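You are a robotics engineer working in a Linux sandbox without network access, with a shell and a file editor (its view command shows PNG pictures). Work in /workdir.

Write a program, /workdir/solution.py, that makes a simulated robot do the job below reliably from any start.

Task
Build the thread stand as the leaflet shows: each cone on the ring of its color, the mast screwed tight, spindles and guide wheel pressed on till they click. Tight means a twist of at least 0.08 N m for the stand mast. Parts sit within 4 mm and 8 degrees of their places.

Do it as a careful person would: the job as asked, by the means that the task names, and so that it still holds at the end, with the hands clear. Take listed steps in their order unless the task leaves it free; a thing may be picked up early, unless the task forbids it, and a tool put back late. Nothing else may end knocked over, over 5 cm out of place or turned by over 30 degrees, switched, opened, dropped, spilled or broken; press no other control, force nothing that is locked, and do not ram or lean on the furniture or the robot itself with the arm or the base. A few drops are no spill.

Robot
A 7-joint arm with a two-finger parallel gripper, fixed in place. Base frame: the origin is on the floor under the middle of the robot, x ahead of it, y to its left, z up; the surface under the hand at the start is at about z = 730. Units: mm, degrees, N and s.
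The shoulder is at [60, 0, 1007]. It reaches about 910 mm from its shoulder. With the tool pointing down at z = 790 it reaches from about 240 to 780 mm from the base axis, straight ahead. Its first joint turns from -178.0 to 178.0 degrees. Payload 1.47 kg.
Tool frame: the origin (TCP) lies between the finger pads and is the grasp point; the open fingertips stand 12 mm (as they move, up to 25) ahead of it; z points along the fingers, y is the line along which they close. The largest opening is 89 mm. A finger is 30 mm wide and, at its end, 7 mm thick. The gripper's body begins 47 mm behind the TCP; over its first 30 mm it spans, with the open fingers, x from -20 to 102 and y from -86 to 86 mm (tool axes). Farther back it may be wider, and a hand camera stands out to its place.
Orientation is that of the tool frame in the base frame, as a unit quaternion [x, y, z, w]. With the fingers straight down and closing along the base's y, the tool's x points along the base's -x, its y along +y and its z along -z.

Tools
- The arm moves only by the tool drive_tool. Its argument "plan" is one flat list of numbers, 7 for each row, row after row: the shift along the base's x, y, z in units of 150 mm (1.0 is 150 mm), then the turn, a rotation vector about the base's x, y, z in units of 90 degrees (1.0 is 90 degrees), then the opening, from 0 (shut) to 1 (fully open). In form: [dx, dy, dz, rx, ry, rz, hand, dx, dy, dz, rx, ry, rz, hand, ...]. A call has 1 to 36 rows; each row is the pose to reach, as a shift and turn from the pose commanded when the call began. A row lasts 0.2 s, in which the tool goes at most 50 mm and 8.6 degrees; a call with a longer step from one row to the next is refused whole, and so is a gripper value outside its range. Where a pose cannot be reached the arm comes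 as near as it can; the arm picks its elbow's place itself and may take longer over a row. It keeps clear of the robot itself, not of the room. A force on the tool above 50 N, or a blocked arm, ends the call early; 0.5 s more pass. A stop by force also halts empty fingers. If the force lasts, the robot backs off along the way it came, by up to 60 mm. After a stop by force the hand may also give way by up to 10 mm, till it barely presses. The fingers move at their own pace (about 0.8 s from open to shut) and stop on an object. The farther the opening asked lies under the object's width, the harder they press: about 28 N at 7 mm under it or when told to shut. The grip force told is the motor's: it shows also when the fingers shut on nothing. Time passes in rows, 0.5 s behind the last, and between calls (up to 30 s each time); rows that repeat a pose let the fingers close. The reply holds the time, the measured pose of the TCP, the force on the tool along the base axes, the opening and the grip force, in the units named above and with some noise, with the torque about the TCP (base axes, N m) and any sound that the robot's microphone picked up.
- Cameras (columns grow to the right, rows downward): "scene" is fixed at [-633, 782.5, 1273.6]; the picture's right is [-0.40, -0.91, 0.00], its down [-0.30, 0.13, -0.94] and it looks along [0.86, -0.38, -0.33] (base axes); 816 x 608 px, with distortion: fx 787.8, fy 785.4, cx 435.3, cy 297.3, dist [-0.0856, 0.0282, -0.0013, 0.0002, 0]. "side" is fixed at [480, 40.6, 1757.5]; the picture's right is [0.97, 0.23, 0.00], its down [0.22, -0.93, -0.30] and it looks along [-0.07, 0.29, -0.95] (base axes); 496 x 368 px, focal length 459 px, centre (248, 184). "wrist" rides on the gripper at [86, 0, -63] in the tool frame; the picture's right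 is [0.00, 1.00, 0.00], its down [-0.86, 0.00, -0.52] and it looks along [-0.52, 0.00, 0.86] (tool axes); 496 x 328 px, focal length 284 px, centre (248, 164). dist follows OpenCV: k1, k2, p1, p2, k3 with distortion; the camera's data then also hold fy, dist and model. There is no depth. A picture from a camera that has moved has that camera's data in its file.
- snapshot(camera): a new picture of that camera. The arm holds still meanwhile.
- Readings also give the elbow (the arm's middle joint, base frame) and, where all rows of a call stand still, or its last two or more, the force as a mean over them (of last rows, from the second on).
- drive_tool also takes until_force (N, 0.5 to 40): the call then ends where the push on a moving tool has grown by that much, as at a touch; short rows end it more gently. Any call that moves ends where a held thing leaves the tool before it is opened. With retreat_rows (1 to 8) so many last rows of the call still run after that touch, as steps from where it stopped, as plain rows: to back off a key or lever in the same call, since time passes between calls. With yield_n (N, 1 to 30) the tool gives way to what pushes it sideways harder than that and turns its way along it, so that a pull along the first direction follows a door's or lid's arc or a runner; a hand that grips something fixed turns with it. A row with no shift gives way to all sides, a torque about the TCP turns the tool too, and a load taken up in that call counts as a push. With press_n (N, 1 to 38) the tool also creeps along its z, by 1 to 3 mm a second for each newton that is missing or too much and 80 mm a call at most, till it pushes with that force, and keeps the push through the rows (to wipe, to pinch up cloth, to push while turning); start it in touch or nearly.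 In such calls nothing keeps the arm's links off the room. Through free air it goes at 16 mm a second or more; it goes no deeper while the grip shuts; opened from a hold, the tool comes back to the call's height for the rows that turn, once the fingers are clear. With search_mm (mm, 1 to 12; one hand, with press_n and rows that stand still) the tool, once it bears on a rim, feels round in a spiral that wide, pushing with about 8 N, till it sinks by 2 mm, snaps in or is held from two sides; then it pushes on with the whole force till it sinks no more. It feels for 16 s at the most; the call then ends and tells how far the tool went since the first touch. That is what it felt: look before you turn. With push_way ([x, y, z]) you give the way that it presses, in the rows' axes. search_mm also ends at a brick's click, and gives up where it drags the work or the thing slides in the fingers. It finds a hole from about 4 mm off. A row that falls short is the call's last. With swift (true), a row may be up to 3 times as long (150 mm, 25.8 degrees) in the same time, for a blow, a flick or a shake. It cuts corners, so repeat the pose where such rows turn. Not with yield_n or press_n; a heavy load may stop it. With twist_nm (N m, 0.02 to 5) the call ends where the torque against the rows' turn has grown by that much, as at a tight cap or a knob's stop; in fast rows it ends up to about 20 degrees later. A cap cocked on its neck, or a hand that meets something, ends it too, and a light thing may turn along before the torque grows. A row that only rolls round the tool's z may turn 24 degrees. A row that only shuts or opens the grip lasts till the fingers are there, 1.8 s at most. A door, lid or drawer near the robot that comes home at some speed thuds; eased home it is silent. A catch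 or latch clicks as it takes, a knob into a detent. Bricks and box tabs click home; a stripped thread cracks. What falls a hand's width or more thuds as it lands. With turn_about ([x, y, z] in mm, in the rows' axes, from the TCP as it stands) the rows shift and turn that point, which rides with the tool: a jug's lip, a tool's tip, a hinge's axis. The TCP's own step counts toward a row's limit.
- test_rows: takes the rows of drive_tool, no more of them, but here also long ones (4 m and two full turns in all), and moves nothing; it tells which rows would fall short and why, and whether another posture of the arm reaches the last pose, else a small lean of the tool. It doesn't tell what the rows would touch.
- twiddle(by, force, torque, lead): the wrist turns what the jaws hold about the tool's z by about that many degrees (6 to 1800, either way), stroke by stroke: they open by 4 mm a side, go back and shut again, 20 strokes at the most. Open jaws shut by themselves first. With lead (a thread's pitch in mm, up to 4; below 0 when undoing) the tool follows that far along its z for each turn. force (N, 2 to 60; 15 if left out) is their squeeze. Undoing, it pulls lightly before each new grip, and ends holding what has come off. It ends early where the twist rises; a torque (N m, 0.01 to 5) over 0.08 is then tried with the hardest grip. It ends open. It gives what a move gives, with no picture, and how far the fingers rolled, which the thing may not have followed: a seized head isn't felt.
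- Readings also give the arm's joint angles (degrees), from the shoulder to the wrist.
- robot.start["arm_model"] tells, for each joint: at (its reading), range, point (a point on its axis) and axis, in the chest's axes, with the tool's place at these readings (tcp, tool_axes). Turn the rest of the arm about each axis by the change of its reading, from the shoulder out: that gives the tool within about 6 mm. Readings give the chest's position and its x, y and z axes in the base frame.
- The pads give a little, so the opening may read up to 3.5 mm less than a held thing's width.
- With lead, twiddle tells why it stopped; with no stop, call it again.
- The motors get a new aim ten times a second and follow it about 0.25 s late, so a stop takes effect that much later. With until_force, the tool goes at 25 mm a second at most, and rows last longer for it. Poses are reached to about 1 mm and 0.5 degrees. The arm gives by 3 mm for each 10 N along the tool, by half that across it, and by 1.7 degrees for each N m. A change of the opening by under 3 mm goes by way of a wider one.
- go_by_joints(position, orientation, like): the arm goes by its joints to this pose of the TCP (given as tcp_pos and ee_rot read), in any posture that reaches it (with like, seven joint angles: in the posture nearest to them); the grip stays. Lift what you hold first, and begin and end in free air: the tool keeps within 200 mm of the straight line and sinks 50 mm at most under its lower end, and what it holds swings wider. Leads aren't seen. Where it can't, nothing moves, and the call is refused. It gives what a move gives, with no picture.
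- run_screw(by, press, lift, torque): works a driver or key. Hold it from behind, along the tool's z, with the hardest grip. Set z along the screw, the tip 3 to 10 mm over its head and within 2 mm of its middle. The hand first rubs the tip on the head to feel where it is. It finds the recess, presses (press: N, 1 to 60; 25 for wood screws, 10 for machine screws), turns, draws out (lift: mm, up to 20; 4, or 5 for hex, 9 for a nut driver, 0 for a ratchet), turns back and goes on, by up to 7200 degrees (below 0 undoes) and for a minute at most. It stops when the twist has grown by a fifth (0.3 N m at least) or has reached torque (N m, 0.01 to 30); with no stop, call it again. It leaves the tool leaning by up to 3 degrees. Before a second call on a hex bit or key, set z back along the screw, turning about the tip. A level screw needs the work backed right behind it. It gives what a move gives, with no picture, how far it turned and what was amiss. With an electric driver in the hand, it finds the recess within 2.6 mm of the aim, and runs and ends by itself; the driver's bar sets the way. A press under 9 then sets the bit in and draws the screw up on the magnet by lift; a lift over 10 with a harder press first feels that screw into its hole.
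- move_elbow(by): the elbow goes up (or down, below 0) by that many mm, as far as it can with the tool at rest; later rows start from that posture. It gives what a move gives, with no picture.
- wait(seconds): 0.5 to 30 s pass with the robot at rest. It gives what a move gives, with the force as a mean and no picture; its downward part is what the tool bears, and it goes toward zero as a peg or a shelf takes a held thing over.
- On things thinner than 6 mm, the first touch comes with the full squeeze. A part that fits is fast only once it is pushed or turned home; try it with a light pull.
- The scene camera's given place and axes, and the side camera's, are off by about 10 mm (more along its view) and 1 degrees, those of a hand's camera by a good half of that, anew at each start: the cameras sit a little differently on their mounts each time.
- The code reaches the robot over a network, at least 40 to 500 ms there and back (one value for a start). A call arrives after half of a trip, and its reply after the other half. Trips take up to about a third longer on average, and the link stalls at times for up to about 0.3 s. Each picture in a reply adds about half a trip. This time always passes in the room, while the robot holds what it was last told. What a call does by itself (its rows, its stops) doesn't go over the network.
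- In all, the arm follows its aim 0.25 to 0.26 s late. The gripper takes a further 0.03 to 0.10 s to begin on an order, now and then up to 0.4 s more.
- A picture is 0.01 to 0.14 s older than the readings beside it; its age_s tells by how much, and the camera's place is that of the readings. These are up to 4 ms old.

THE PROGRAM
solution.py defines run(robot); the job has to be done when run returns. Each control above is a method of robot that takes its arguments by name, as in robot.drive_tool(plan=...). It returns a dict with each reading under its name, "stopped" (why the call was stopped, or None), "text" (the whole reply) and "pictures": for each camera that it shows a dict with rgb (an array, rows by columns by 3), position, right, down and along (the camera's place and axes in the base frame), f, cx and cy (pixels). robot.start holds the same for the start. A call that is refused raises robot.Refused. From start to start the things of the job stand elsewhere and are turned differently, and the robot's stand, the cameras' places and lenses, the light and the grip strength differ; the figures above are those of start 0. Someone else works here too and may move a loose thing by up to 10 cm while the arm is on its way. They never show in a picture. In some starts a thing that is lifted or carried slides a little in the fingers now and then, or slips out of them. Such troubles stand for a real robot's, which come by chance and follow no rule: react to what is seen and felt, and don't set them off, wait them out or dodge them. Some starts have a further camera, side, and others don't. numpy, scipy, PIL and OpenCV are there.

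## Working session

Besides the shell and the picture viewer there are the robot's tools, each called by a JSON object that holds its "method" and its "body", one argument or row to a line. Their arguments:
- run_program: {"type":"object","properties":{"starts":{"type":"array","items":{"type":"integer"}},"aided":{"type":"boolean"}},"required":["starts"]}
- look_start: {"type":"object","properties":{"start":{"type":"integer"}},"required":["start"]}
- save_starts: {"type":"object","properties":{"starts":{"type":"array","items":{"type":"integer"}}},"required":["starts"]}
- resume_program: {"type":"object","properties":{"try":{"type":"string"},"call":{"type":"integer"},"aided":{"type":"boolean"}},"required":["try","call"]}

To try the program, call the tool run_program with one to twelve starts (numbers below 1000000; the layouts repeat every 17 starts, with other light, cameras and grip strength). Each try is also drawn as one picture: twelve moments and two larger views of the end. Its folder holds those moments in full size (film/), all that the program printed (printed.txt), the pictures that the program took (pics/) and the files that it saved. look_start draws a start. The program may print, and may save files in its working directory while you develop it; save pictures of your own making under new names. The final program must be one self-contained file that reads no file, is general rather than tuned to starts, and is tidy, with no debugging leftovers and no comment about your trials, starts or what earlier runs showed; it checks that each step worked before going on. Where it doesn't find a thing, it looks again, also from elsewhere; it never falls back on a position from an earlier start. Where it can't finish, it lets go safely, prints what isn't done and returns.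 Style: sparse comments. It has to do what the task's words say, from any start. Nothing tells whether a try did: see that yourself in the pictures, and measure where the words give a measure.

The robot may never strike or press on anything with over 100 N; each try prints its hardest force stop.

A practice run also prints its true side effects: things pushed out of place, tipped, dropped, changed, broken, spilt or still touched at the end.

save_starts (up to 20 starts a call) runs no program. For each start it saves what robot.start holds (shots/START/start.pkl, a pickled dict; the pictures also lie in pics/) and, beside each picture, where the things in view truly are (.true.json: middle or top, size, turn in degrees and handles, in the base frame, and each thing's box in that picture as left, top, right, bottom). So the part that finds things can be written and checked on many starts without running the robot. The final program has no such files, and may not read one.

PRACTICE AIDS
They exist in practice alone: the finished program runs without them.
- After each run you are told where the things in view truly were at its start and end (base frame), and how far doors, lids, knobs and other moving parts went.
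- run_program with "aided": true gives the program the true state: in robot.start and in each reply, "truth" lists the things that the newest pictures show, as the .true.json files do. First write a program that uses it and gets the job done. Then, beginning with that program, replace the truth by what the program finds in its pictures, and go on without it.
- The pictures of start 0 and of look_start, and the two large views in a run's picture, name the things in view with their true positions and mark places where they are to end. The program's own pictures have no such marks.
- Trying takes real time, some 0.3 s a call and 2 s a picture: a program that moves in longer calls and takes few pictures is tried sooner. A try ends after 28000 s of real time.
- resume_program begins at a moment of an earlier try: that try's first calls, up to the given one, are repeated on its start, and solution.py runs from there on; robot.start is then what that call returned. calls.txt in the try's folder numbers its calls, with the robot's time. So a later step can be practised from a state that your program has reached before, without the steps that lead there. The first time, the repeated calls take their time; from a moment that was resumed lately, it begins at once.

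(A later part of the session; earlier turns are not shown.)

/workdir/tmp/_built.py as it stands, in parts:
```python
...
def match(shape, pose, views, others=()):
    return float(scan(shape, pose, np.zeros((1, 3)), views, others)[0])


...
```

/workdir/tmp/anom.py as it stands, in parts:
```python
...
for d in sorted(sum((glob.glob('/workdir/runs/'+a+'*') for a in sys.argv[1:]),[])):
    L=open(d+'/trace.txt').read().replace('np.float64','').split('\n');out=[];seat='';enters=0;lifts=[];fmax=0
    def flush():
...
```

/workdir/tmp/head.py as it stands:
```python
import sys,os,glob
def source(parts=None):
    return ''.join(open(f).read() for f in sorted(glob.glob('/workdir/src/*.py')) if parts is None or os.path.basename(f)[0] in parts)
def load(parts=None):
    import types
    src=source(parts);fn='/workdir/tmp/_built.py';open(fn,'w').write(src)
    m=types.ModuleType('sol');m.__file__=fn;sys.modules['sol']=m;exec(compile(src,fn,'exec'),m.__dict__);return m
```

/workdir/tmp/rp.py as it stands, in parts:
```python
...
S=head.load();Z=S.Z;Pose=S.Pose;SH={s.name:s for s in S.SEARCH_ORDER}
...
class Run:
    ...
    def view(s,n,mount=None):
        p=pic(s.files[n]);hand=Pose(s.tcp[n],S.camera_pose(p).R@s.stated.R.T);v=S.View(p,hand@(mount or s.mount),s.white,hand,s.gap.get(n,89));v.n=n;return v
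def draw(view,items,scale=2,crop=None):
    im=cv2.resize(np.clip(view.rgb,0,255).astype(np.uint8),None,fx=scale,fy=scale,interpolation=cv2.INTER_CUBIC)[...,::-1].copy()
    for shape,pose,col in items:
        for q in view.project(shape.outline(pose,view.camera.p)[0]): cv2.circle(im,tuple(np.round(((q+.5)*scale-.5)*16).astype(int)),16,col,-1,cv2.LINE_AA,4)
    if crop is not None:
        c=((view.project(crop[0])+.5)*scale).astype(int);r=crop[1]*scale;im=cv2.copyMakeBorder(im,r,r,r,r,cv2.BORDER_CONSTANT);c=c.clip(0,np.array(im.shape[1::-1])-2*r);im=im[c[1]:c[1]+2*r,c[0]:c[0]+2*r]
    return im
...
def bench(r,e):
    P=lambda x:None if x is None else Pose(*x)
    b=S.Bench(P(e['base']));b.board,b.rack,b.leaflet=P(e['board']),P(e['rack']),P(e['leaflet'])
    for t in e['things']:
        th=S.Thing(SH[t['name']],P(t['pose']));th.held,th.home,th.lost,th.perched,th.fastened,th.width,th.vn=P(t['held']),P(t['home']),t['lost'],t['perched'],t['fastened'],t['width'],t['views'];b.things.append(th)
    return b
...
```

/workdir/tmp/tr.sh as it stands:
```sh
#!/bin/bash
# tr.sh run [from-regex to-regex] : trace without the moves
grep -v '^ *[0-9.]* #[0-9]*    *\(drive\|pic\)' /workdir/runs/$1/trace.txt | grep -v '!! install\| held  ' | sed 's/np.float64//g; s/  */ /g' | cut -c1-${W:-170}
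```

{"method": "run_program", "body": {
  "starts": [82,83,84,87,88,89,90,91]
}}

```text
start 82: the program ran to its end; ended at 1685 s after 765 calls; force stops 0; side effects: none; picture: runs/028_start82/film.png
truly, at the start (base frame, mm): felt pad middle [96.0, 682.0, 746.0], turned -45.0 degrees; cone holder middle [137.0, 552.0, 761.0], turned 47.0 degrees; gold thread cone middle [229.0, 811.0, 777.0], turned 28.0 degrees; cone retainer middle [339.0, 224.0, 744.0], turned 76.0 degrees; felt pad middle [155.0, 623.0, 746.0], turned -45.0 degrees; cone holder middle [81.0, 507.0, 761.0], turned -50.0 degrees; green thread cone middle [159.0, 746.0, 783.0], turned -45.0 degrees; cone retainer middle [218.0, 331.0, 737.0], turned 99.0 degrees; felt pad middle [146.0, 410.0, 743.0], turned 124.0 degrees; cone holder middle [279.0, 254.0, 750.0], turned -176.0 degrees; blue thread cone middle [220.0, 685.0, 783.0], turned -45.0 degrees; cone retainer middle [522.0, 141.0, 743.0], turned 78.0 degrees; cone spindle middle [430.0, 359.0, 810.0], turned -45.0 degrees; cone spindle middle [396.0, 325.0, 810.0], turned -45.0 degrees; cone spindle middle [362.0, 291.0, 810.0], turned -45.0 degrees; stand mast middle [492.0, 421.0, 836.0], turned -45.0 degrees
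truly, at the end (base frame, mm): felt pad middle [377.0, 518.0, 766.0], turned -55.0 degrees; cone holder middle [377.0, 518.0, 791.0], turned 23.0 degrees; gold thread cone middle [279.0, 493.0, 813.0], turned 14.0 degrees; cone retainer middle [350.0, 421.0, 863.0], turned -26.0 degrees; felt pad middle [350.0, 421.0, 766.0], turned -54.0 degrees; cone holder middle [350.0, 421.0, 791.0], turned -72.0 degrees; green thread cone middle [349.0, 421.0, 813.0], turned -113.0 degrees; cone retainer middle [377.0, 519.0, 863.0], turned 38.0 degrees; felt pad middle [280.0, 493.0, 766.0], turned 126.0 degrees; cone holder middle [280.0, 493.0, 791.0], turned -178.0 degrees; blue thread cone middle [377.0, 517.0, 813.0], turned -53.0 degrees; cone retainer middle [280.0, 493.0, 863.0], turned -23.0 degrees; cone spindle middle [377.0, 518.0, 815.0], turned -73.0 degrees; cone spindle middle [351.0, 421.0, 815.0], turned -12.0 degrees; cone spindle middle [280.0, 492.0, 815.0], turned -60.0 degrees; stand mast middle [336.0, 477.0, 861.0], turned -24.0 degrees
Trying again: the fingers didn't get hold of the felt pad.
Trying again: the felt pad slipped out of the fingers.
Trying again: the cone holder slipped out of the fingers.
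Trying again: the retainer slipped out of the fingers.
Trying again: the guide wheel slipped out of the fingers.
Trying again: the fingers can't get round the guide wheel.
Trying again: the guide wheel isn't where it was.
Trying again: the guide wheel isn't where it was.
Trying again: the guide wheel isn't where it was.
Trying again: the guide wheel isn't where it was.
Trying again: the guide wheel isn't where it was.
Trying again: the guide wheel isn't where it was.
Trying again: the guide wheel isn't where it was.
Trying again: the fingers didn't get hold of the guide wheel.
Trying again: the guide wheel isn't where it was.
Trying again: the guide wheel isn't where it was.
Trying again: the guide wheel isn't where it was.
Trying again: the guide wheel isn't where it was.
Trying again: the fingers didn't get hold of the guide wheel.
Trying again: the guide wheel isn't where it was.
Trying again: the guide wheel isn't where it was.
Trying again: the guide wheel isn't where it was.
Not finished: the guide wheel isn't where it was. Still to be fitted: guide wheel.

start 83: the program ran to its end; ended at 1131 s after 598 calls; force stops 0; side effects: none; picture: runs/028_start83/film.png
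truly, at the start (base frame, mm): felt pad middle [118.0, 574.0, 746.0], turned 80.0 degrees; cone holder middle [206.0, 414.0, 750.0], turned -107.0 degrees; gold thread cone middle [318.0, 650.0, 783.0], turned 95.0 degrees; cone retainer middle [653.0, 179.0, 737.0], turned 96.0 degrees; felt pad middle [226.0, 623.0, 746.0], turned -45.0 degrees; cone holder middle [256.0, 438.0, 761.0], turned 111.0 degrees; green thread cone middle [230.0, 746.0, 783.0], turned -45.0 degrees; cone retainer middle [679.0, 398.0, 744.0], turned 176.0 degrees; felt pad middle [148.0, 485.0, 744.0], turned 28.0 degrees; cone holder middle [298.0, 300.0, 750.0], turned -180.0 degrees; blue thread cone middle [317.0, 796.0, 777.0], turned 107.0 degrees; cone retainer middle [602.0, 152.0, 744.0], turned 39.0 degrees; cone spindle middle [501.0, 359.0, 810.0], turned -45.0 degrees; cone spindle middle [467.0, 325.0, 810.0], turned -45.0 degrees; cone spindle middle [433.0, 291.0, 810.0], turned -45.0 degrees; stand mast middle [562.0, 421.0, 836.0], turned -45.0 degrees
truly, at the end (base frame, mm): felt pad middle [422.0, 422.0, 766.0], turned 53.0 degrees; cone holder middle [351.0, 493.0, 791.0], turned -138.0 degrees; gold thread cone middle [351.0, 493.0, 813.0], turned -42.0 degrees; cone retainer middle [448.0, 518.0, 863.0], turned 143.0 degrees; felt pad middle [448.0, 518.0, 766.0], turned -45.0 degrees; cone holder middle [422.0, 421.0, 791.0], turned 83.0 degrees; green thread cone middle [422.0, 421.0, 813.0], turned -45.0 degrees; cone retainer middle [422.0, 422.0, 863.0], turned -173.0 degrees; felt pad middle [350.0, 492.0, 766.0], turned -30.0 degrees; cone holder middle [448.0, 518.0, 791.0], turned -177.0 degrees; blue thread cone middle [447.0, 519.0, 813.0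], turned 18.0 degrees; cone retainer middle [351.0, 493.0, 863.0], turned 26.0 degrees; cone spindle middle [422.0, 421.0, 815.0], turned -52.0 degrees; cone spindle middle [448.0, 518.0, 815.0], turned -89.0 degrees; cone spindle middle [351.0, 492.0, 815.0], turned 23.0 degrees; stand mast middle [407.0, 477.0, 861.0], turned -24.0 degrees
Trying again: the spindle slipped out of the fingers.
Trying again: the spindle slipped out of the fingers.
Trying again: the felt pad slipped out of the fingers.
Trying again: the felt pad slipped out of the fingers.
Trying again: the fingers didn't get hold of the cone holder.
Trying again: the blue cone slipped out of the fingers.
Trying again: the gold cone slipped out of the fingers.
Trying again: the retainer slipped out of the fingers.
Trying again: the retainer slipped out of the fingers.
Trying again: the guide wheel slipped out of the fingers.

start 84: the program ran to its end; ended at 1612 s after 754 calls; force stops 0; side effects: none; picture: runs/028_start84/film.png
truly, at the start (base frame, mm): felt pad middle [343.0, 250.0, 743.0], turned 138.0 degrees; cone holder middle [502.0, 177.0, 761.0], turned -42.0 degrees; gold thread cone middle [689.0, 260.0, 772.0], turned 85.0 degrees; cone retainer middle [372.0, -301.0, 748.0], turned 155.0 degrees; felt pad middle [513.0, 268.0, 746.0], turned -119.0 degrees; cone holder middle [388.0, -51.0, 761.0], turned 124.0 degrees; green thread cone middle [606.0, 220.0, 783.0], turned -77.0 degrees; cone retainer middle [429.0, -443.0, 737.0], turned 145.0 degrees; felt pad middle [324.0, 118.0, 735.0], turned -145.0 degrees; cone holder middle [323.0, 29.0, 750.0], turned 57.0 degrees; blue thread cone middle [504.0, 104.0, 783.0], turned -10.0 degrees;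 cone retainer middle [601.0, -277.0, 748.0], turned -33.0 degrees; cone spindle middle [508.0, -200.0, 810.0], turned -90.0 degrees; cone spindle middle [460.0, -200.0, 810.0], turned -90.0 degrees; cone spindle middle [412.0, -200.0, 810.0], turned -90.0 degrees; stand mast middle [595.0, -200.0, 836.0], turned -90.0 degrees
truly, at the end (base frame, mm): felt pad middle [496.0, 1.0, 766.0], turned 52.0 degrees; cone holder middle [496.0, 0.0, 791.0], turned -84.0 degrees; gold thread cone middle [496.0, 0.0, 813.0], turned 76.0 degrees; cone retainer middle [496.0, -100.0, 863.0], turned -172.0 degrees; felt pad middle [582.0, -50.0, 766.0], turned -146.0 degrees; cone holder middle [583.0, -50.0, 791.0], turned 114.0 degrees; green thread cone middle [496.0, -101.0, 813.0], turned -167.0 degrees; cone retainer middle [583.0, -49.0, 863.0], turned -126.0 degrees; felt pad middle [496.0, -100.0, 766.0], turned 154.0 degrees; cone holder middle [496.0, -100.0, 791.0], turned 60.0 degrees; blue thread cone middle [583.0, -51.0, 813.0], turned -55.0 degrees; cone retainer middle [496.0, 0.0, 863.0], turned 7.0 degrees; cone spindle middle [583.0, -50.0, 815.0], turned -59.0 degrees; cone spindle middle [496.0, 0.0, 815.0], turned -33.0 degrees; cone spindle middle [496.0, -100.0, 815.0], turned -65.0 degrees; stand mast middle [525.0, -50.0, 861.0], turned -90.0 degrees
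Trying again: the spindle slipped out of the fingers.
Trying again: the felt pad slipped out of the fingers.
Trying again: the blue cone slipped out of the fingers.
Trying again: the green cone isn't where it was.
Trying again: the retainer slipped out of the fingers.
Trying again: the retainer slipped out of the fingers.
Trying again: the retainer slipped out of the fingers.
Trying again: the fingers can't get round the retainer.
Trying again: the fingers can't get round the retainer.
Trying again: the fingers can't get round the retainer.
Trying again: the fingers can't get round the retainer.
Trying again: the fingers can't get round the retainer.
Trying again: the fingers can't get round the retainer.
Trying again: the fingers can't get round the retainer.
Trying again: the fingers can't get round the retainer.
Trying again: the fingers can't get round the retainer.
Trying again: the fingers can't get round the retainer.

start 87: the program ran to its end; ended at 1116 s after 639 calls; force stops 0; side effects: none; picture: runs/028_start87/film.png
truly, at the start (base frame, mm): felt pad middle [386.0, 771.0, 742.0], turned 110.0 degrees; cone holder middle [390.0, 548.0, 761.0], turned -154.0 degrees; gold thread cone middle [458.0, 589.0, 783.0], turned -45.0 degrees; cone retainer middle [544.0, 175.0, 748.0], turned -87.0 degrees; felt pad middle [212.0, 577.0, 746.0], turned -76.0 degrees; cone holder middle [357.0, 387.0, 761.0], turned -103.0 degrees; green thread cone middle [306.0, 541.0, 783.0], turned 128.0 degrees; cone retainer middle [494.0, 209.0, 744.0], turned 27.0 degrees; felt pad middle [248.0, 443.0, 742.0], turned 158.0 degrees; cone holder middle [440.0, 237.0, 750.0], turned 95.0 degrees; blue thread cone middle [397.0, 650.0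, 783.0], turned -45.0 degrees; cone retainer middle [619.0, 195.0, 748.0], turned 90.0 degrees; cone spindle middle [607.0, 324.0, 810.0], turned -45.0 degrees; cone spindle middle [573.0, 290.0, 810.0], turned -45.0 degrees; cone spindle middle [539.0, 256.0, 810.0], turned -45.0 degrees; stand mast middle [668.0, 385.0, 836.0], turned -45.0 degrees
truly, at the end (base frame, mm): felt pad middle [528.0, 386.0, 766.0], turned -158.0 degrees; cone holder middle [528.0, 386.0, 791.0], turned -173.0 degrees; gold thread cone middle [457.0, 459.0, 813.0], turned 3.0 degrees; cone retainer middle [528.0, 386.0, 863.0], turned -71.0 degrees; felt pad middle [554.0, 483.0, 766.0], turned -143.0 degrees; cone holder middle [553.0, 483.0, 791.0], turned -85.0 degrees; green thread cone middle [528.0, 386.0, 813.0], turned 118.0 degrees; cone retainer middle [457.0, 457.0, 863.0], turned -175.0 degrees; felt pad middle [457.0, 457.0, 766.0], turned 69.0 degrees; cone holder middle [457.0, 457.0, 791.0], turned 81.0 degrees; blue thread cone middle [554.0, 483.0, 813.0], turned -77.0 degrees; cone retainer middle [554.0, 483.0, 863.0], turned 142.0 degrees; cone spindle middle [554.0, 483.0, 815.0], turned -15.0 degrees; cone spindle middle [457.0, 457.0, 815.0], turned 0.0 degrees; cone spindle middle [528.0, 386.0, 815.0], turned -84.0 degrees; stand mast middle [513.0, 442.0, 861.0], turned -77.0 degrees
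Trying again: the spindle slipped out of the fingers.
Trying again: the cone holder slipped out of the fingers.
Trying again: the gold cone slipped out of the fingers.
Trying again: the arm can't get there.
Trying again: the arm can't get there.
Trying again: the retainer slipped out of the fingers.
Trying again: the fingers can't get round the retainer.
Trying again: the mast slipped out of the fingers.
Trying again: the guide wheel slipped out of the fingers.

start 88: the program ran to its end; ended at 835 s after 453 calls; force stops 0; side effects: none; picture: runs/028_start88/film.png
truly, at the start (base frame, mm): felt pad middle [306.0, 319.0, 742.0], turned 4.0 degrees; cone holder middle [219.0, 608.0, 761.0], turned 9.0 degrees; gold thread cone middle [165.0, 556.0, 783.0], turned 133.0 degrees; cone retainer middle [620.0, 299.0, 748.0], turned 137.0 degrees; felt pad middle [296.0, 552.0, 746.0], turned -45.0 degrees; cone holder middle [176.0, 480.0, 761.0], turned -119.0 degrees; green thread cone middle [269.0, 666.0, 783.0], turned 129.0 degrees; cone retainer middle [378.0, 266.0, 748.0], turned -67.0 degrees; felt pad middle [356.0, 493.0, 746.0], turned -45.0 degrees; cone holder middle [273.0, 479.0, 761.0], turned 92.0 degrees; blue thread cone middle [441.0, 743.0, 753.0], turned -61.0 degrees; cone retainer middle [680.0, 367.0, 748.0], turned 133.0 degrees; cone spindle middle [571.0, 288.0, 810.0], turned -45.0 degrees; cone spindle middle [537.0, 254.0, 810.0], turned -45.0 degrees; cone spindle middle [504.0, 221.0, 810.0], turned -45.0 degrees; stand mast middle [633.0, 350.0, 836.0], turned -45.0 degrees
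truly, at the end (base frame, mm): felt pad middle [421.0, 421.0, 766.0], turned 36.0 degrees; cone holder middle [421.0, 422.0, 791.0], turned -26.0 degrees; gold thread cone middle [422.0, 421.0, 813.0], turned 68.0 degrees; cone retainer middle [492.0, 350.0, 863.0], turned -178.0 degrees; felt pad middle [492.0, 350.0, 766.0], turned -106.0 degrees; cone holder middle [492.0, 350.0, 791.0], turned 152.0 degrees; green thread cone middle [493.0, 350.0, 813.0], turned 53.0 degrees; cone retainer middle [518.0, 447.0, 863.0], turned -68.0 degrees; felt pad middle [519.0, 447.0, 766.0], turned -75.0 degrees; cone holder middle [519.0, 447.0, 791.0], turned 48.0 degrees; blue thread cone middle [519.0, 447.0, 813.0], turned -52.0 degrees; cone retainer middle [422.0, 422.0, 863.0], turned 117.0 degrees; cone spindle middle [519.0, 447.0, 815.0], turned -78.0 degrees; cone spindle middle [421.0, 421.0, 815.0], turned -64.0 degrees; cone spindle middle [492.0, 350.0, 815.0], turned -60.0 degrees; stand mast middle [477.0, 406.0, 861.0], turned 22.0 degrees

start 89: the program ran to its end; ended at 622 s after 335 calls; force stops 0; side effects: none; picture: runs/028_start89/film.png
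truly, at the start (base frame, mm): felt pad middle [488.0, 228.0, 746.0], turned 171.0 degrees; cone holder middle [697.0, 307.0, 743.0], turned -121.0 degrees; gold thread cone middle [358.0, -16.0, 783.0], turned 133.0 degrees; cone retainer middle [381.0, -259.0, 748.0], turned -161.0 degrees; felt pad middle [318.0, 216.0, 735.0], turned -92.0 degrees; cone holder middle [406.0, 322.0, 761.0], turned 150.0 degrees; green thread cone middle [523.0, 384.0, 783.0], turned -89.0 degrees; cone retainer middle [363.0, -214.0, 748.0], turned -91.0 degrees; felt pad middle [327.0, 352.0, 735.0], turned 70.0 degrees; cone holder middle [479.0, 303.0, 761.0], turned -68.0 degrees; blue thread cone middle [638.0, 374.0, 783.0], turned -138.0 degrees; cone retainer middle [535.0, -331.0, 737.0], turned -74.0 degrees; cone spindle middle [508.0, -100.0, 810.0], turned -90.0 degrees; cone spindle middle [460.0, -100.0, 810.0], turned -90.0 degrees; cone spindle middle [412.0, -100.0, 810.0], turned -90.0 degrees; stand mast middle [595.0, -100.0, 836.0], turned -90.0 degrees
truly, at the end (base frame, mm): felt pad middle [496.0, 101.0, 766.0], turned 142.0 degrees; cone holder middle [77.0, 211.0, 59.0], turned 152.0 degrees; gold thread cone middle [358.0, -16.0, 783.0], turned 133.0 degrees; cone retainer middle [381.0, -259.0, 748.0], turned -161.0 degrees; felt pad middle [582.0, 50.0, 766.0], turned -97.0 degrees; cone holder middle [583.0, 50.0, 791.0], turned 105.0 degrees; green thread cone middle [523.0, 384.0, 783.0], turned -89.0 degrees; cone retainer middle [363.0, -214.0, 748.0], turned -91.0 degrees; felt pad middle [496.0, 0.0, 766.0], turned 9.0 degrees; cone holder middle [496.0, 0.0, 791.0], turned -113.0 degrees; blue thread cone middle [638.0, 374.0, 783.0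], turned -138.0 degrees; cone retainer middle [535.0, -331.0, 737.0], turned -74.0 degrees; cone spindle middle [583.0, 50.0, 815.0], turned -100.0 degrees; cone spindle middle [496.0, 100.0, 815.0], turned -95.0 degrees; cone spindle middle [496.0, 0.0, 815.0], turned -143.0 degrees; stand mast middle [595.0, -100.0, 836.0], turned -90.0 degrees
Trying again: the spindle slipped out of the fingers.
Trying again: the cone holder slipped out of the fingers.
Not finished: the cone holder wasn't found. Still to be fitted: cone holder, blue cone, green cone, gold cone, retainer, retainer, retainer, mast, guide wheel.

start 90: the program ran to its end; ended at 1227 s after 612 calls; force stops 0; side effects: none; picture: runs/028_start90/film.png
truly, at the start (base frame, mm): felt pad middle [670.0, 359.0, 742.0], turned 94.0 degrees; cone holder middle [484.0, 202.0, 761.0], turned -34.0 degrees; gold thread cone middle [574.0, 259.0, 783.0], turned -1.0 degrees; cone retainer middle [318.0, -150.0, 737.0], turned -159.0 degrees; felt pad middle [353.0, 374.0, 746.0], turned 168.0 degrees; cone holder middle [393.0, 301.0, 761.0], turned -157.0 degrees; green thread cone middle [539.0, 335.0, 783.0], turned 82.0 degrees; cone retainer middle [663.0, -196.0, 744.0], turned -134.0 degrees; felt pad middle [343.0, 217.0, 743.0], turned 35.0 degrees; cone holder middle [317.0, -42.0, 743.0], turned -93.0 degrees; blue thread cone middle [286.0, 127.0, 753.0], turned 106.0 degrees; cone retainer middle [533.0, -160.0, 748.0], turned 135.0 degrees; cone spindle middle [508.0, -100.0, 810.0], turned -90.0 degrees; cone spindle middle [460.0, -100.0, 810.0], turned -90.0 degrees; cone spindle middle [412.0, -100.0, 810.0], turned -90.0 degrees; stand mast middle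 [595.0, -100.0, 836.0], turned -90.0 degrees
truly, at the end (base frame, mm): felt pad middle [584.0, 49.0, 766.0], turned 17.0 degrees; cone holder middle [496.0, 0.0, 791.0], turned -68.0 degrees; gold thread cone middle [496.0, 101.0, 813.0], turned 4.0 degrees; cone retainer middle [496.0, 101.0, 863.0], turned -66.0 degrees; felt pad middle [497.0, 100.0, 766.0], turned 66.0 degrees; cone holder middle [583.0, 50.0, 791.0], turned 169.0 degrees; green thread cone middle [496.0, -2.0, 813.0], turned 51.0 degrees; cone retainer middle [496.0, 0.0, 863.0], turned -82.0 degrees; felt pad middle [496.0, 0.0, 766.0], turned -67.0 degrees; cone holder middle [496.0, 100.0, 791.0], turned 69.0 degrees; blue thread cone middle [583.0, 50.0, 813.0], turned -138.0 degrees; cone retainer middle [583.0, 50.0, 863.0], turned -152.0 degrees; cone spindle middle [496.0, 0.0, 815.0], turned -79.0 degrees; cone spindle middle [496.0, 100.0, 815.0], turned 62.0 degrees; cone spindle middle [583.0, 50.0, 815.0], turned 14.0 degrees; stand mast middle [525.0, 50.0, 861.0], turned -139.0 degrees
Trying again: the spindle slipped out of the fingers.
Trying again: the spindle slipped out of the fingers.
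Trying again: the felt pad slipped out of the fingers.
Trying again: the blue cone slipped out of the fingers.
Trying again: the green cone slipped out of the fingers.
Trying again: the retainer slipped out of the fingers.
Trying again: the guide wheel slipped out of the fingers.

start 91: the program ran to its end; ended at 3634 s after 2160 calls; force stops 0; side effects: none; picture: runs/028_start91/film.png
truly, at the start (base frame, mm): felt pad middle [281.0, 640.0, 746.0], turned -154.0 degrees; cone holder middle [224.0, 806.0, 750.0], turned -38.0 degrees; gold thread cone middle [186.0, 344.0, 777.0], turned -142.0 degrees; cone retainer middle [378.0, 233.0, 748.0], turned -125.0 degrees; felt pad middle [118.0, 619.0, 746.0], turned -35.0 degrees; cone holder middle [217.0, 586.0, 761.0], turned -111.0 degrees; green thread cone middle [209.0, 728.0, 783.0], turned 115.0 degrees; cone retainer middle [412.0, 171.0, 748.0], turned 133.0 degrees; felt pad middle [120.0, 465.0, 746.0], turned -45.0 degrees; cone holder middle [132.0, 753.0, 761.0], turned 103.0 degrees; blue thread cone middle [-25.0, 488.0, 753.0], turned -45.0 degrees; cone retainer middle [333.0, 190.0, 737.0], turned 161.0 degrees; cone spindle middle [430.0, 359.0, 810.0], turned -45.0 degrees; cone spindle middle [396.0, 325.0, 810.0], turned -45.0 degrees; cone spindle middle [362.0, 291.0, 810.0], turned -45.0 degrees; stand mast middle [492.0, 421.0, 836.0], turned -45.0 degrees
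truly, at the end (base frame, mm): felt pad middle [281.0, 494.0, 766.0], turned -126.0 degrees; cone holder middle [281.0, 494.0, 791.0], turned -67.0 degrees; gold thread cone middle [281.0, 493.0, 813.0], turned 173.0 degrees; cone retainer middle [351.0, 423.0, 863.0], turned -80.0 degrees; felt pad middle [352.0, 422.0, 766.0], turned -82.0 degrees; cone holder middle [378.0, 519.0, 791.0], turned -144.0 degrees; green thread cone middle [351.0, 421.0, 813.0], turned 17.0 degrees; cone retainer middle [377.0, 520.0, 863.0], turned 179.0 degrees; felt pad middle [378.0, 520.0, 766.0], turned -76.0 degrees; cone holder middle [352.0, 422.0, 791.0], turned 11.0 degrees; blue thread cone middle [378.0, 517.0, 813.0], turned -6.0 degrees; cone retainer middle [280.0, 493.0, 863.0], turned 161.0 degrees; cone spindle middle [378.0, 519.0, 815.0], turned 35.0 degrees; cone spindle middle [281.0, 493.0, 815.0], turned -52.0 degrees; cone spindle middle [352.0, 422.0, 815.0], turned -51.0 degrees; stand mast middle [337.0, 478.0, 861.0], turned -8.0 degrees
Trying again: the spindle slipped out of the fingers.
Trying again: the cone holder slipped out of the fingers.
Trying again: the blue cone didn't go onto its place.
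Trying again: the blue cone didn't go onto its place.
Trying again: the blue cone didn't go onto its place.
Trying again: the blue cone didn't go onto its place.
Trying again: the blue cone didn't go onto its place.
Trying again: the blue cone didn't go onto its place.
Trying again: the blue cone didn't go onto its place.
Trying again: the blue cone didn't go onto its place.
Trying again: the blue cone didn't go onto its place.
Trying again: the blue cone didn't go onto its place.
Trying again: the blue cone didn't go onto its place.
Trying again: the blue cone slipped out of the fingers.
Trying again: the gold cone isn't where it was.
Trying again: the guide wheel slipped out of the fingers.
Trying again: the guide wheel slipped out of the fingers.
Trying again: the fingers didn't get hold of the guide wheel.
```

```bash
cd /workdir; sed 's/np.float64//g; s/  */ /g' runs/028_start91/trace.txt | awk '/install 9 /{p=1} p' | grep -v ' pic \| held \[' | head -70 | cut -c1-200
```

```text
 504.6 #291 ==== install 9 blue cone
 512.8 #293 drive 12 follow<travel<look<fetch [-31.3, 489.5, 880.1] F [-0.8, -0.4, -0.2] gap 0.1 J3 30 J7 96 
 512.8 #295 inspected blue cone [6.7 515.7 759.4] tilt 98.0@-138 mid [-24.7 487.6 753.5]
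 525.8 #297 drive 24 follow<travel<pick<fetch [-21.2, 483.4, 895.0] F [-0.3, -0.1, 0.1] gap 69.1 J3 43 J7 -39 
 528.3 #298 drive 9 follow<travel<pick<fetch [-28.6, 485.2, 821.9] F [-0.3, -0.9, 0.0] gap 69.1 J3 39 J7 -53 
 531.7 #299 drive 6 {'until_force': 5} follow<lower<pick<fetch [-27.6, 484.6, 760.5] F [0.7, 0.1, 0.1] gap 69.1 J3 35 J7 -43 
 533.2 #300 drive 2 set_opening<pick<fetch<install [-27.7, 484.7, 760.5] F [-0.4, -0.5, 1.2] gap 52.4 J3 35 J7 -43 
 534.8 #301 drive 5 follow<move<rise<pick [-28.6, 483.7, 789.7] F [-0.8, 0.1, -0.6] gap 52.4 J3 37 J7 -48 
 534.8 #301 picked blue cone cost 15.2 width 51.5 gap 52.4 tool tilt 37 [-35.8 0.0 29.3] lean 60.1
 541.9 #303 drive 29 follow<travel<deliver<install [276.5, 575.0, 969.0] F [0.1, -0.7, -0.3] gap 54.2 J3 0 J7 66 
 544.6 #304 drive 10 follow<travel<deliver<install [373.4, 523.0, 948.8] F [-0.3, 0.4, -0.4] gap 54.2 J3 -12 J7 118 
 544.6 #305 measured [-22.7 -0.4 48.9] lean 24.9
 548.2 #307 drive 10 follow<travel<deliver<install [377.0, 518.4, 956.2] F [-1.2, 1.2, 0.5] gap 54.2 J3 -2 J7 116 
 548.2 #308 measured [-22.9 -0.0 48.8] lean 25.3
 550.1 #309 drive 4 {'until_force': 4} follow<move<enter<deliver [377.3, 518.3, 944.3] F [-0.5, 0.1, 0.9] gap 54.2 J3 -2 J7 116 stopped in row 4: the force on the tool changed by as much as was asked;
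 552.8 #310 drive 10 {'press_n': 5} press<push<enter<deliver [377.7, 518.1, 943.8] F [1.3, -1.1, 3.1] gap 54.2 J3 -2 J7 116 
 554.7 #311 drive 6 follow<move<rise<enter [376.4, 519.3, 962.9] F [-0.5, -0.2, -0.7] gap 54.2 J3 -2 J7 115 
 554.7 #312 measured [-26.7 -0.0 56.8] lean 25.3
 556.5 #313 drive 4 {'until_force': 4} follow<move<enter<deliver [377.7, 517.4, 948.2] F [0.9, -0.7, -1.7] gap 54.2 J3 -2 J7 116 
 559.2 #314 drive 10 {'press_n': 5} press<push<enter<deliver [378.1, 517.7, 943.7] F [0.4, -1.6, 4.3] gap 54.2 J3 -2 J7 116 
 561.0 #315 drive 6 follow<move<rise<enter [377.6, 518.2, 962.5] F [0.0, -0.2, -0.7] gap 54.2 J3 -2 J7 115 
 561.0 #316 measured [-26.7 -0.0 56.8] lean 25.3
 562.9 #317 drive 4 {'until_force': 4} follow<move<enter<deliver [374.2, 519.3, 948.0] F [0.6, 0.8, -0.9] gap 54.2 J3 -2 J7 116 
 563.8 #318 drive 1 follow<align<enter<deliver [375.6, 518.9, 947.7] F [0.2, -0.5, 0.1] gap 54.2 J3 -2 J7 116 
 566.4 #319 drive 10 {'press_n': 5} press<push<enter<deliver [376.1, 518.8, 944.8] F [1.0, -1.1, 4.2] gap 54.2 J3 -2 J7 117 
 568.2 #320 drive 6 follow<move<rise<enter [375.2, 518.9, 963.6] F [-0.3, -0.9, -0.6] gap 54.2 J3 -2 J7 116 
 568.2 #321 measured [-26.7 -0.0 56.8] lean 25.3
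 570.1 #322 drive 4 {'until_force': 4} follow<move<enter<deliver [378.1, 517.4, 946.6] F [-0.4, 0.1, -0.6] gap 54.2 J3 -2 J7 116 
 572.9 #323 drive 10 {'press_n': 5} press<push<enter<deliver [378.4, 517.6, 943.3] F [1.0, -0.8, 4.2] gap 54.2 J3 -2 J7 117 
 574.8 #324 drive 6 follow<move<rise<enter [378.2, 517.0, 962.0] F [-0.7, -0.2, -0.7] gap 54.2 J3 -2 J7 115 
 574.8 #325 measured [-26.7 -0.0 56.8] lean 25.3
 576.6 #326 drive 4 {'until_force': 4} follow<move<enter<deliver [375.6, 517.1, 948.9] F [0.3, -0.2, -0.3] gap 54.2 J3 -2 J7 116 
 579.3 #327 drive 10 {'press_n': 5} press<push<enter<deliver [376.4, 517.6, 944.1] F [0.1, -0.6, 3.7] gap 54.2 J3 -2 J7 116 
 581.1 #328 drive 6 follow<move<rise<enter [376.0, 517.1, 962.0] F [0.4, -0.6, -1.0] gap 54.2 J3 -2 J7 115 
 581.1 #329 measured [-26.7 -0.0 56.8] lean 25.3
 583.0 #330 drive 4 {'until_force': 4} follow<move<enter<deliver [377.4, 519.9, 948.3] F [-0.6, 0.1, -0.2] gap 54.2 J3 -2 J7 116 
 585.6 #331 drive 10 {'press_n': 5} press<push<enter<deliver [378.4, 520.1, 944.5] F [-0.5, -1.5, 3.8] gap 54.2 J3 -2 J7 116 
 587.5 #332 drive 6 follow<move<rise<enter [377.5, 520.5, 963.5] F [0.1, 0.1, -0.6] gap 54.2 J3 -2 J7 115 
 587.5 #333 measured [-26.7 -0.0 56.8] lean 25.3
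 589.3 #334 drive 4 {'until_force': 4} follow<move<enter<deliver [375.1, 519.2, 947.1] F [0.2, -0.6, -0.6] gap 54.2 J3 -2 J7 116 
 592.0 #335 drive 10 {'press_n': 5} press<push<enter<deliver [375.6, 519.3, 945.3] F [0.0, -0.4, 4.1] gap 54.2 J3 -2 J7 116 
 593.8 #336 drive 6 follow<move<rise<enter [375.4, 519.6, 964.4] F [-0.1, 0.8, -0.7] gap 54.2 J3 -2 J7 115 
 593.8 #337 measured [-27.3 -0.0 58.2] lean 25.3
 595.7 #338 drive 4 {'until_force': 4} follow<move<enter<deliver [378.7, 515.9, 948.2] F [-0.8, 0.1, -0.7] gap 54.2 J3 -2 J7 116 
 598.3 #339 drive 10 {'press_n': 5} press<push<enter<deliver [379.6, 516.9, 942.6] F [0.7, 0.6, 4.4] gap 54.2 J3 -2 J7 117 
 600.0 #340 drive 5 {'press_n': 8} press<push<enter<deliver [380.1, 516.9, 942.2] F [0.1, -1.4, 7.8] gap 54.2 J3 -2 J7 117 
 601.6 #341 drive 5 {'press_n': 9} press<push<enter<deliver [380.1, 516.2, 942.2] F [0.6, -0.7, 6.7] gap 54.2 J3 -2 J7 117 
 603.3 #342 drive 5 {'press_n': 10} press<push<enter<deliver [380.5, 516.2, 941.9] F [1.2, -2.5, 8.4] gap 54.2 J3 -2 J7 117 
 605.1 #343 drive 5 {'press_n': 10} press<push<enter<deliver [381.0, 515.8, 941.2] F [1.5, -2.0, 9.5] gap 54.2 J3 -2 J7 117 
 607.2 #344 drive 7 follow<move<rise<enter [378.4, 516.0, 959.8] F [-0.3, 0.1, -0.9] gap 54.2 J3 -2 J7 116 
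 607.2 #345 measured [-27.3 -0.0 58.2] lean 25.3
 609.0 #346 drive 3 {'until_force': 4} follow<move<enter<deliver [374.6, 517.2, 949.8] F [0.5, 0.7, -1.2] gap 54.2 J3 -2 J7 116 
 611.6 #347 drive 10 {'press_n': 5} press<push<enter<deliver [375.3, 517.5, 944.1] F [-0.1, -0.6, 3.4] gap 54.2 J3 -2 J7 117 
 613.3 #348 drive 5 {'press_n': 8} press<push<enter<deliver [375.8, 517.5, 943.8] F [-0.1, -2.4, 7.3] gap 54.2 J3 -2 J7 117 
 615.1 #349 drive 5 {'press_n': 9} press<push<enter<deliver [375.7, 516.9, 943.6] F [1.8, -0.3, 7.3] gap 54.2 J3 -2 J7 117 
 616.8 #350 drive 5 {'press_n': 10} press<push<enter<deliver [376.5, 517.1, 943.0] F [0.4, -2.2, 9.1] gap 54.2 J3 -2 J7 117 
 618.7 #351 drive 6 follow<move<rise<enter [374.7, 516.3, 960.6] F [0.2, 0.3, -0.3] gap 54.2 J3 -2 J7 116 
 618.7 #352 measured [-27.3 -0.0 58.2] lean 25.3
 620.5 #353 drive 4 {'until_force': 4} follow<move<enter<deliver [379.9, 517.9, 949.2] F [-0.5, -0.1, -0.9] gap 54.2 J3 -2 J7 116 
 623.2 #354 drive 10 {'press_n': 5} press<push<enter<deliver [380.4, 518.8, 942.6] F [-1.0, -1.2, 3.0] gap 54.2 J3 -2 J7 116 
 624.8 #355 drive 5 {'press_n': 8} press<push<enter<deliver [380.5, 518.5, 942.3] F [-0.3, -1.3, 6.0] gap 54.2 J3 -2 J7 116 
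 626.5 #356 drive 5 {'press_n': 9} press<push<enter<deliver [380.8, 518.1, 941.9] F [0.5, -0.9, 7.6] gap 54.2 J3 -2 J7 116 
 628.1 #357 drive 5 {'press_n': 10} press<push<enter<deliver [381.1, 518.0, 941.6] F [1.8, -1.5, 9.3] gap 54.2 J3 -2 J7 116 
 629.8 #358 drive 5 {'press_n': 10} press<push<enter<deliver [381.2, 517.2, 941.4] F [1.8, -0.4, 8.3] gap 54.2 J3 -2 J7 116 
 631.8 #359 drive 7 follow<move<rise<enter [379.9, 517.6, 960.7] F [-0.5, 0.1, -0.4] gap 54.2 J3 -2 J7 115 
 631.8 #360 measured [-27.3 -0.0 58.2] lean 25.3
 633.7 #361 drive 4 {'until_force': 4} follow<move<enter<deliver [376.7, 519.9, 948.6] F [0.0, 0.1, -0.7] gap 54.2 J3 -2 J7 116 
 636.4 #362 drive 10 {'press_n': 5} press<push<enter<deliver [377.5, 520.2, 943.6] F [0.7, -1.4, 4.5] gap 54.2 J3 -2 J7 117 
 638.0 #363 drive 5 {'press_n': 8} press<push<enter<deliver [378.0, 520.4, 943.3] F [0.6, -1.0, 6.7] gap 54.2 J3 -2 J7 116 
 639.8 #364 drive 5 {'press_n': 9} press<push<enter<deliver [378.4, 520.5, 943.0] F [0.6, -1.4, 8.8] gap 54.2 J3 -2 J7 116 
```

```bash
cd /workdir/tmp; export OMP_NUM_THREADS=1 OPENBLAS_NUM_THREADS=1; cat > t56.py <<'E'
from rp import *
import sys
r=Run(sys.argv[1]);ims=[];ev=r.ev['list']
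for c in map(int,sys.argv[2:]):
    i=[i for i,e in enumerate(ev) if e['kind']=='measure' and e['call']>=c-1][0];e=ev[i]
    b=bench(r,e);t=b.things[e['index']];v=r.view(e['pic']+1);t2=bench(r,ev[i+1]).things[e['index']]
    im=draw(v,[(t.shape,v.hand@t.held,(0,255,255)),(t.shape,v.hand@t2.held,(0,0,255))],scale=1.5);cv2.putText(im,f"{e['call']}:{v.n}",(4,16),0,.55,(0,0,255),2)
    ims+= [draw(v,[],scale=1.5),im];print(v.n,S.match(t.shape,v.hand@t.held,[v]),S.match(t.shape,v.hand@t2.held,[v]))
cv2.imwrite('o.jpg',np.vstack([np.hstack(ims[i:i+2]) for i in range(0,len(ims),2)]))
E
python3 t56.py 028_start91 305 308 316; W=150 ./tr.sh 028_start91 | awk '/install 9 /{p=1} /install 10 /{p=0} p' | grep -v '!! \(enter\|deliver\)' | awk '{k=$3$4$5$6$7$8} k!=last{print} {last=k}' | tail -50
```

```text
60 0.046676338161145046 0.2092312236468006
61 0.19024605933680405 0.15465204906364668
63 0.1408405909778449 0.1408405909778449
 504.6 #291 ==== install 9 blue cone
 512.8 #295 inspected blue cone [6.7 515.7 759.4] tilt 98.0@-138 mid [-24.7 487.6 753.5]
 534.8 #301 picked blue cone cost 15.2 width 51.5 gap 52.4 tool tilt 37 [-35.8 0.0 29.3] lean 60.1
 544.6 #305 measured [-22.7 -0.4 48.9] lean 24.9
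 548.2 #308 measured [-22.9 -0.0 48.8] lean 25.3
 554.7 #312 measured [-26.7 -0.0 56.8] lean 25.3
 593.8 #337 measured [-27.3 -0.0 58.2] lean 25.3
 724.8 #416 ==== install 9 blue cone
 726.8 #419 measured [-27.3 -0.0 58.2] lean 25.3
 990.9 #579 ==== install 9 blue cone
 992.8 #582 measured [-27.3 -0.0 58.2] lean 25.3
1265.9 #745 ==== install 9 blue cone
1267.8 #748 measured [-27.3 -0.0 58.2] lean 25.3
1539.9 #912 ==== install 9 blue cone
1541.8 #915 measured [-27.3 -0.0 58.2] lean 25.3
1812.2 #1080 ==== install 9 blue cone
1814.2 #1083 measured [-27.3 -0.0 58.2] lean 25.3
2085.6 #1249 ==== install 9 blue cone
2087.5 #1252 measured [-27.3 -0.0 58.2] lean 25.3
2357.3 #1416 ==== install 9 blue cone
2359.2 #1419 measured [-27.3 -0.0 58.2] lean 25.3
2625.9 #1582 ==== install 9 blue cone
2627.8 #1585 measured [-27.3 -0.0 58.2] lean 25.3
2812.3 #1700 ==== install 9 blue cone
2814.3 #1703 measured [-27.3 -0.0 58.2] lean 25.3
2931.8 #1776 ==== install 9 blue cone
2933.8 #1779 measured [-27.3 -0.0 58.2] lean 25.3
3052.4 #1853 ==== install 9 blue cone
3054.3 #1856 measured [-27.3 -0.0 58.2] lean 25.3
3109.8 #1891 confirm False lift 37.3 lost True
3109.8 #1891 installed False
3109.8 #1891 ==== install 9 blue cone
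3109.8 #1891 LOST blue cone [377.2 519.1 808.3] tilt 0.2@-133
3122.3 #1900 identify ['blue cone'] {} True [('blue cone', '[458.8 574.9 759.4] tilt 98.0@-39', 0.64)]
3137.6 #1903 inspected blue cone [458.7 574.8 759.4] tilt 98.0@-39 mid [491.3 548.2 753.5]
3153.0 #1910 picked blue cone cost 18.3 width 55.6 gap 55.4 tool tilt 16 [10.9 -0.0 21.0] lean -90.0
3157.8 #1913 measured [10.9 -0.0 20.7] lean -89.6
3165.6 #1918 SET DOWN blue cone [24.6 654.4 770.7] tilt 98.0@-90
3165.6 #1918 installed False
3165.6 #1918 ==== install 9 blue cone
3172.1 #1921 inspected blue cone [25.1 654.2 770.4] tilt 98.0@-90 mid [ 24.6 612.1 764.5]
3185.3 #1927 picked blue cone cost 9.5 width 45.7 gap 45.8 tool tilt 53 [41.4 -0.0 56.9] lean -45.0
3192.4 #1930 measured [41.5 -0.2 56.5] lean -45.5
3211.8 #1940 confirm True lift -0.5 lost False
3211.8 #1940 installed True
```

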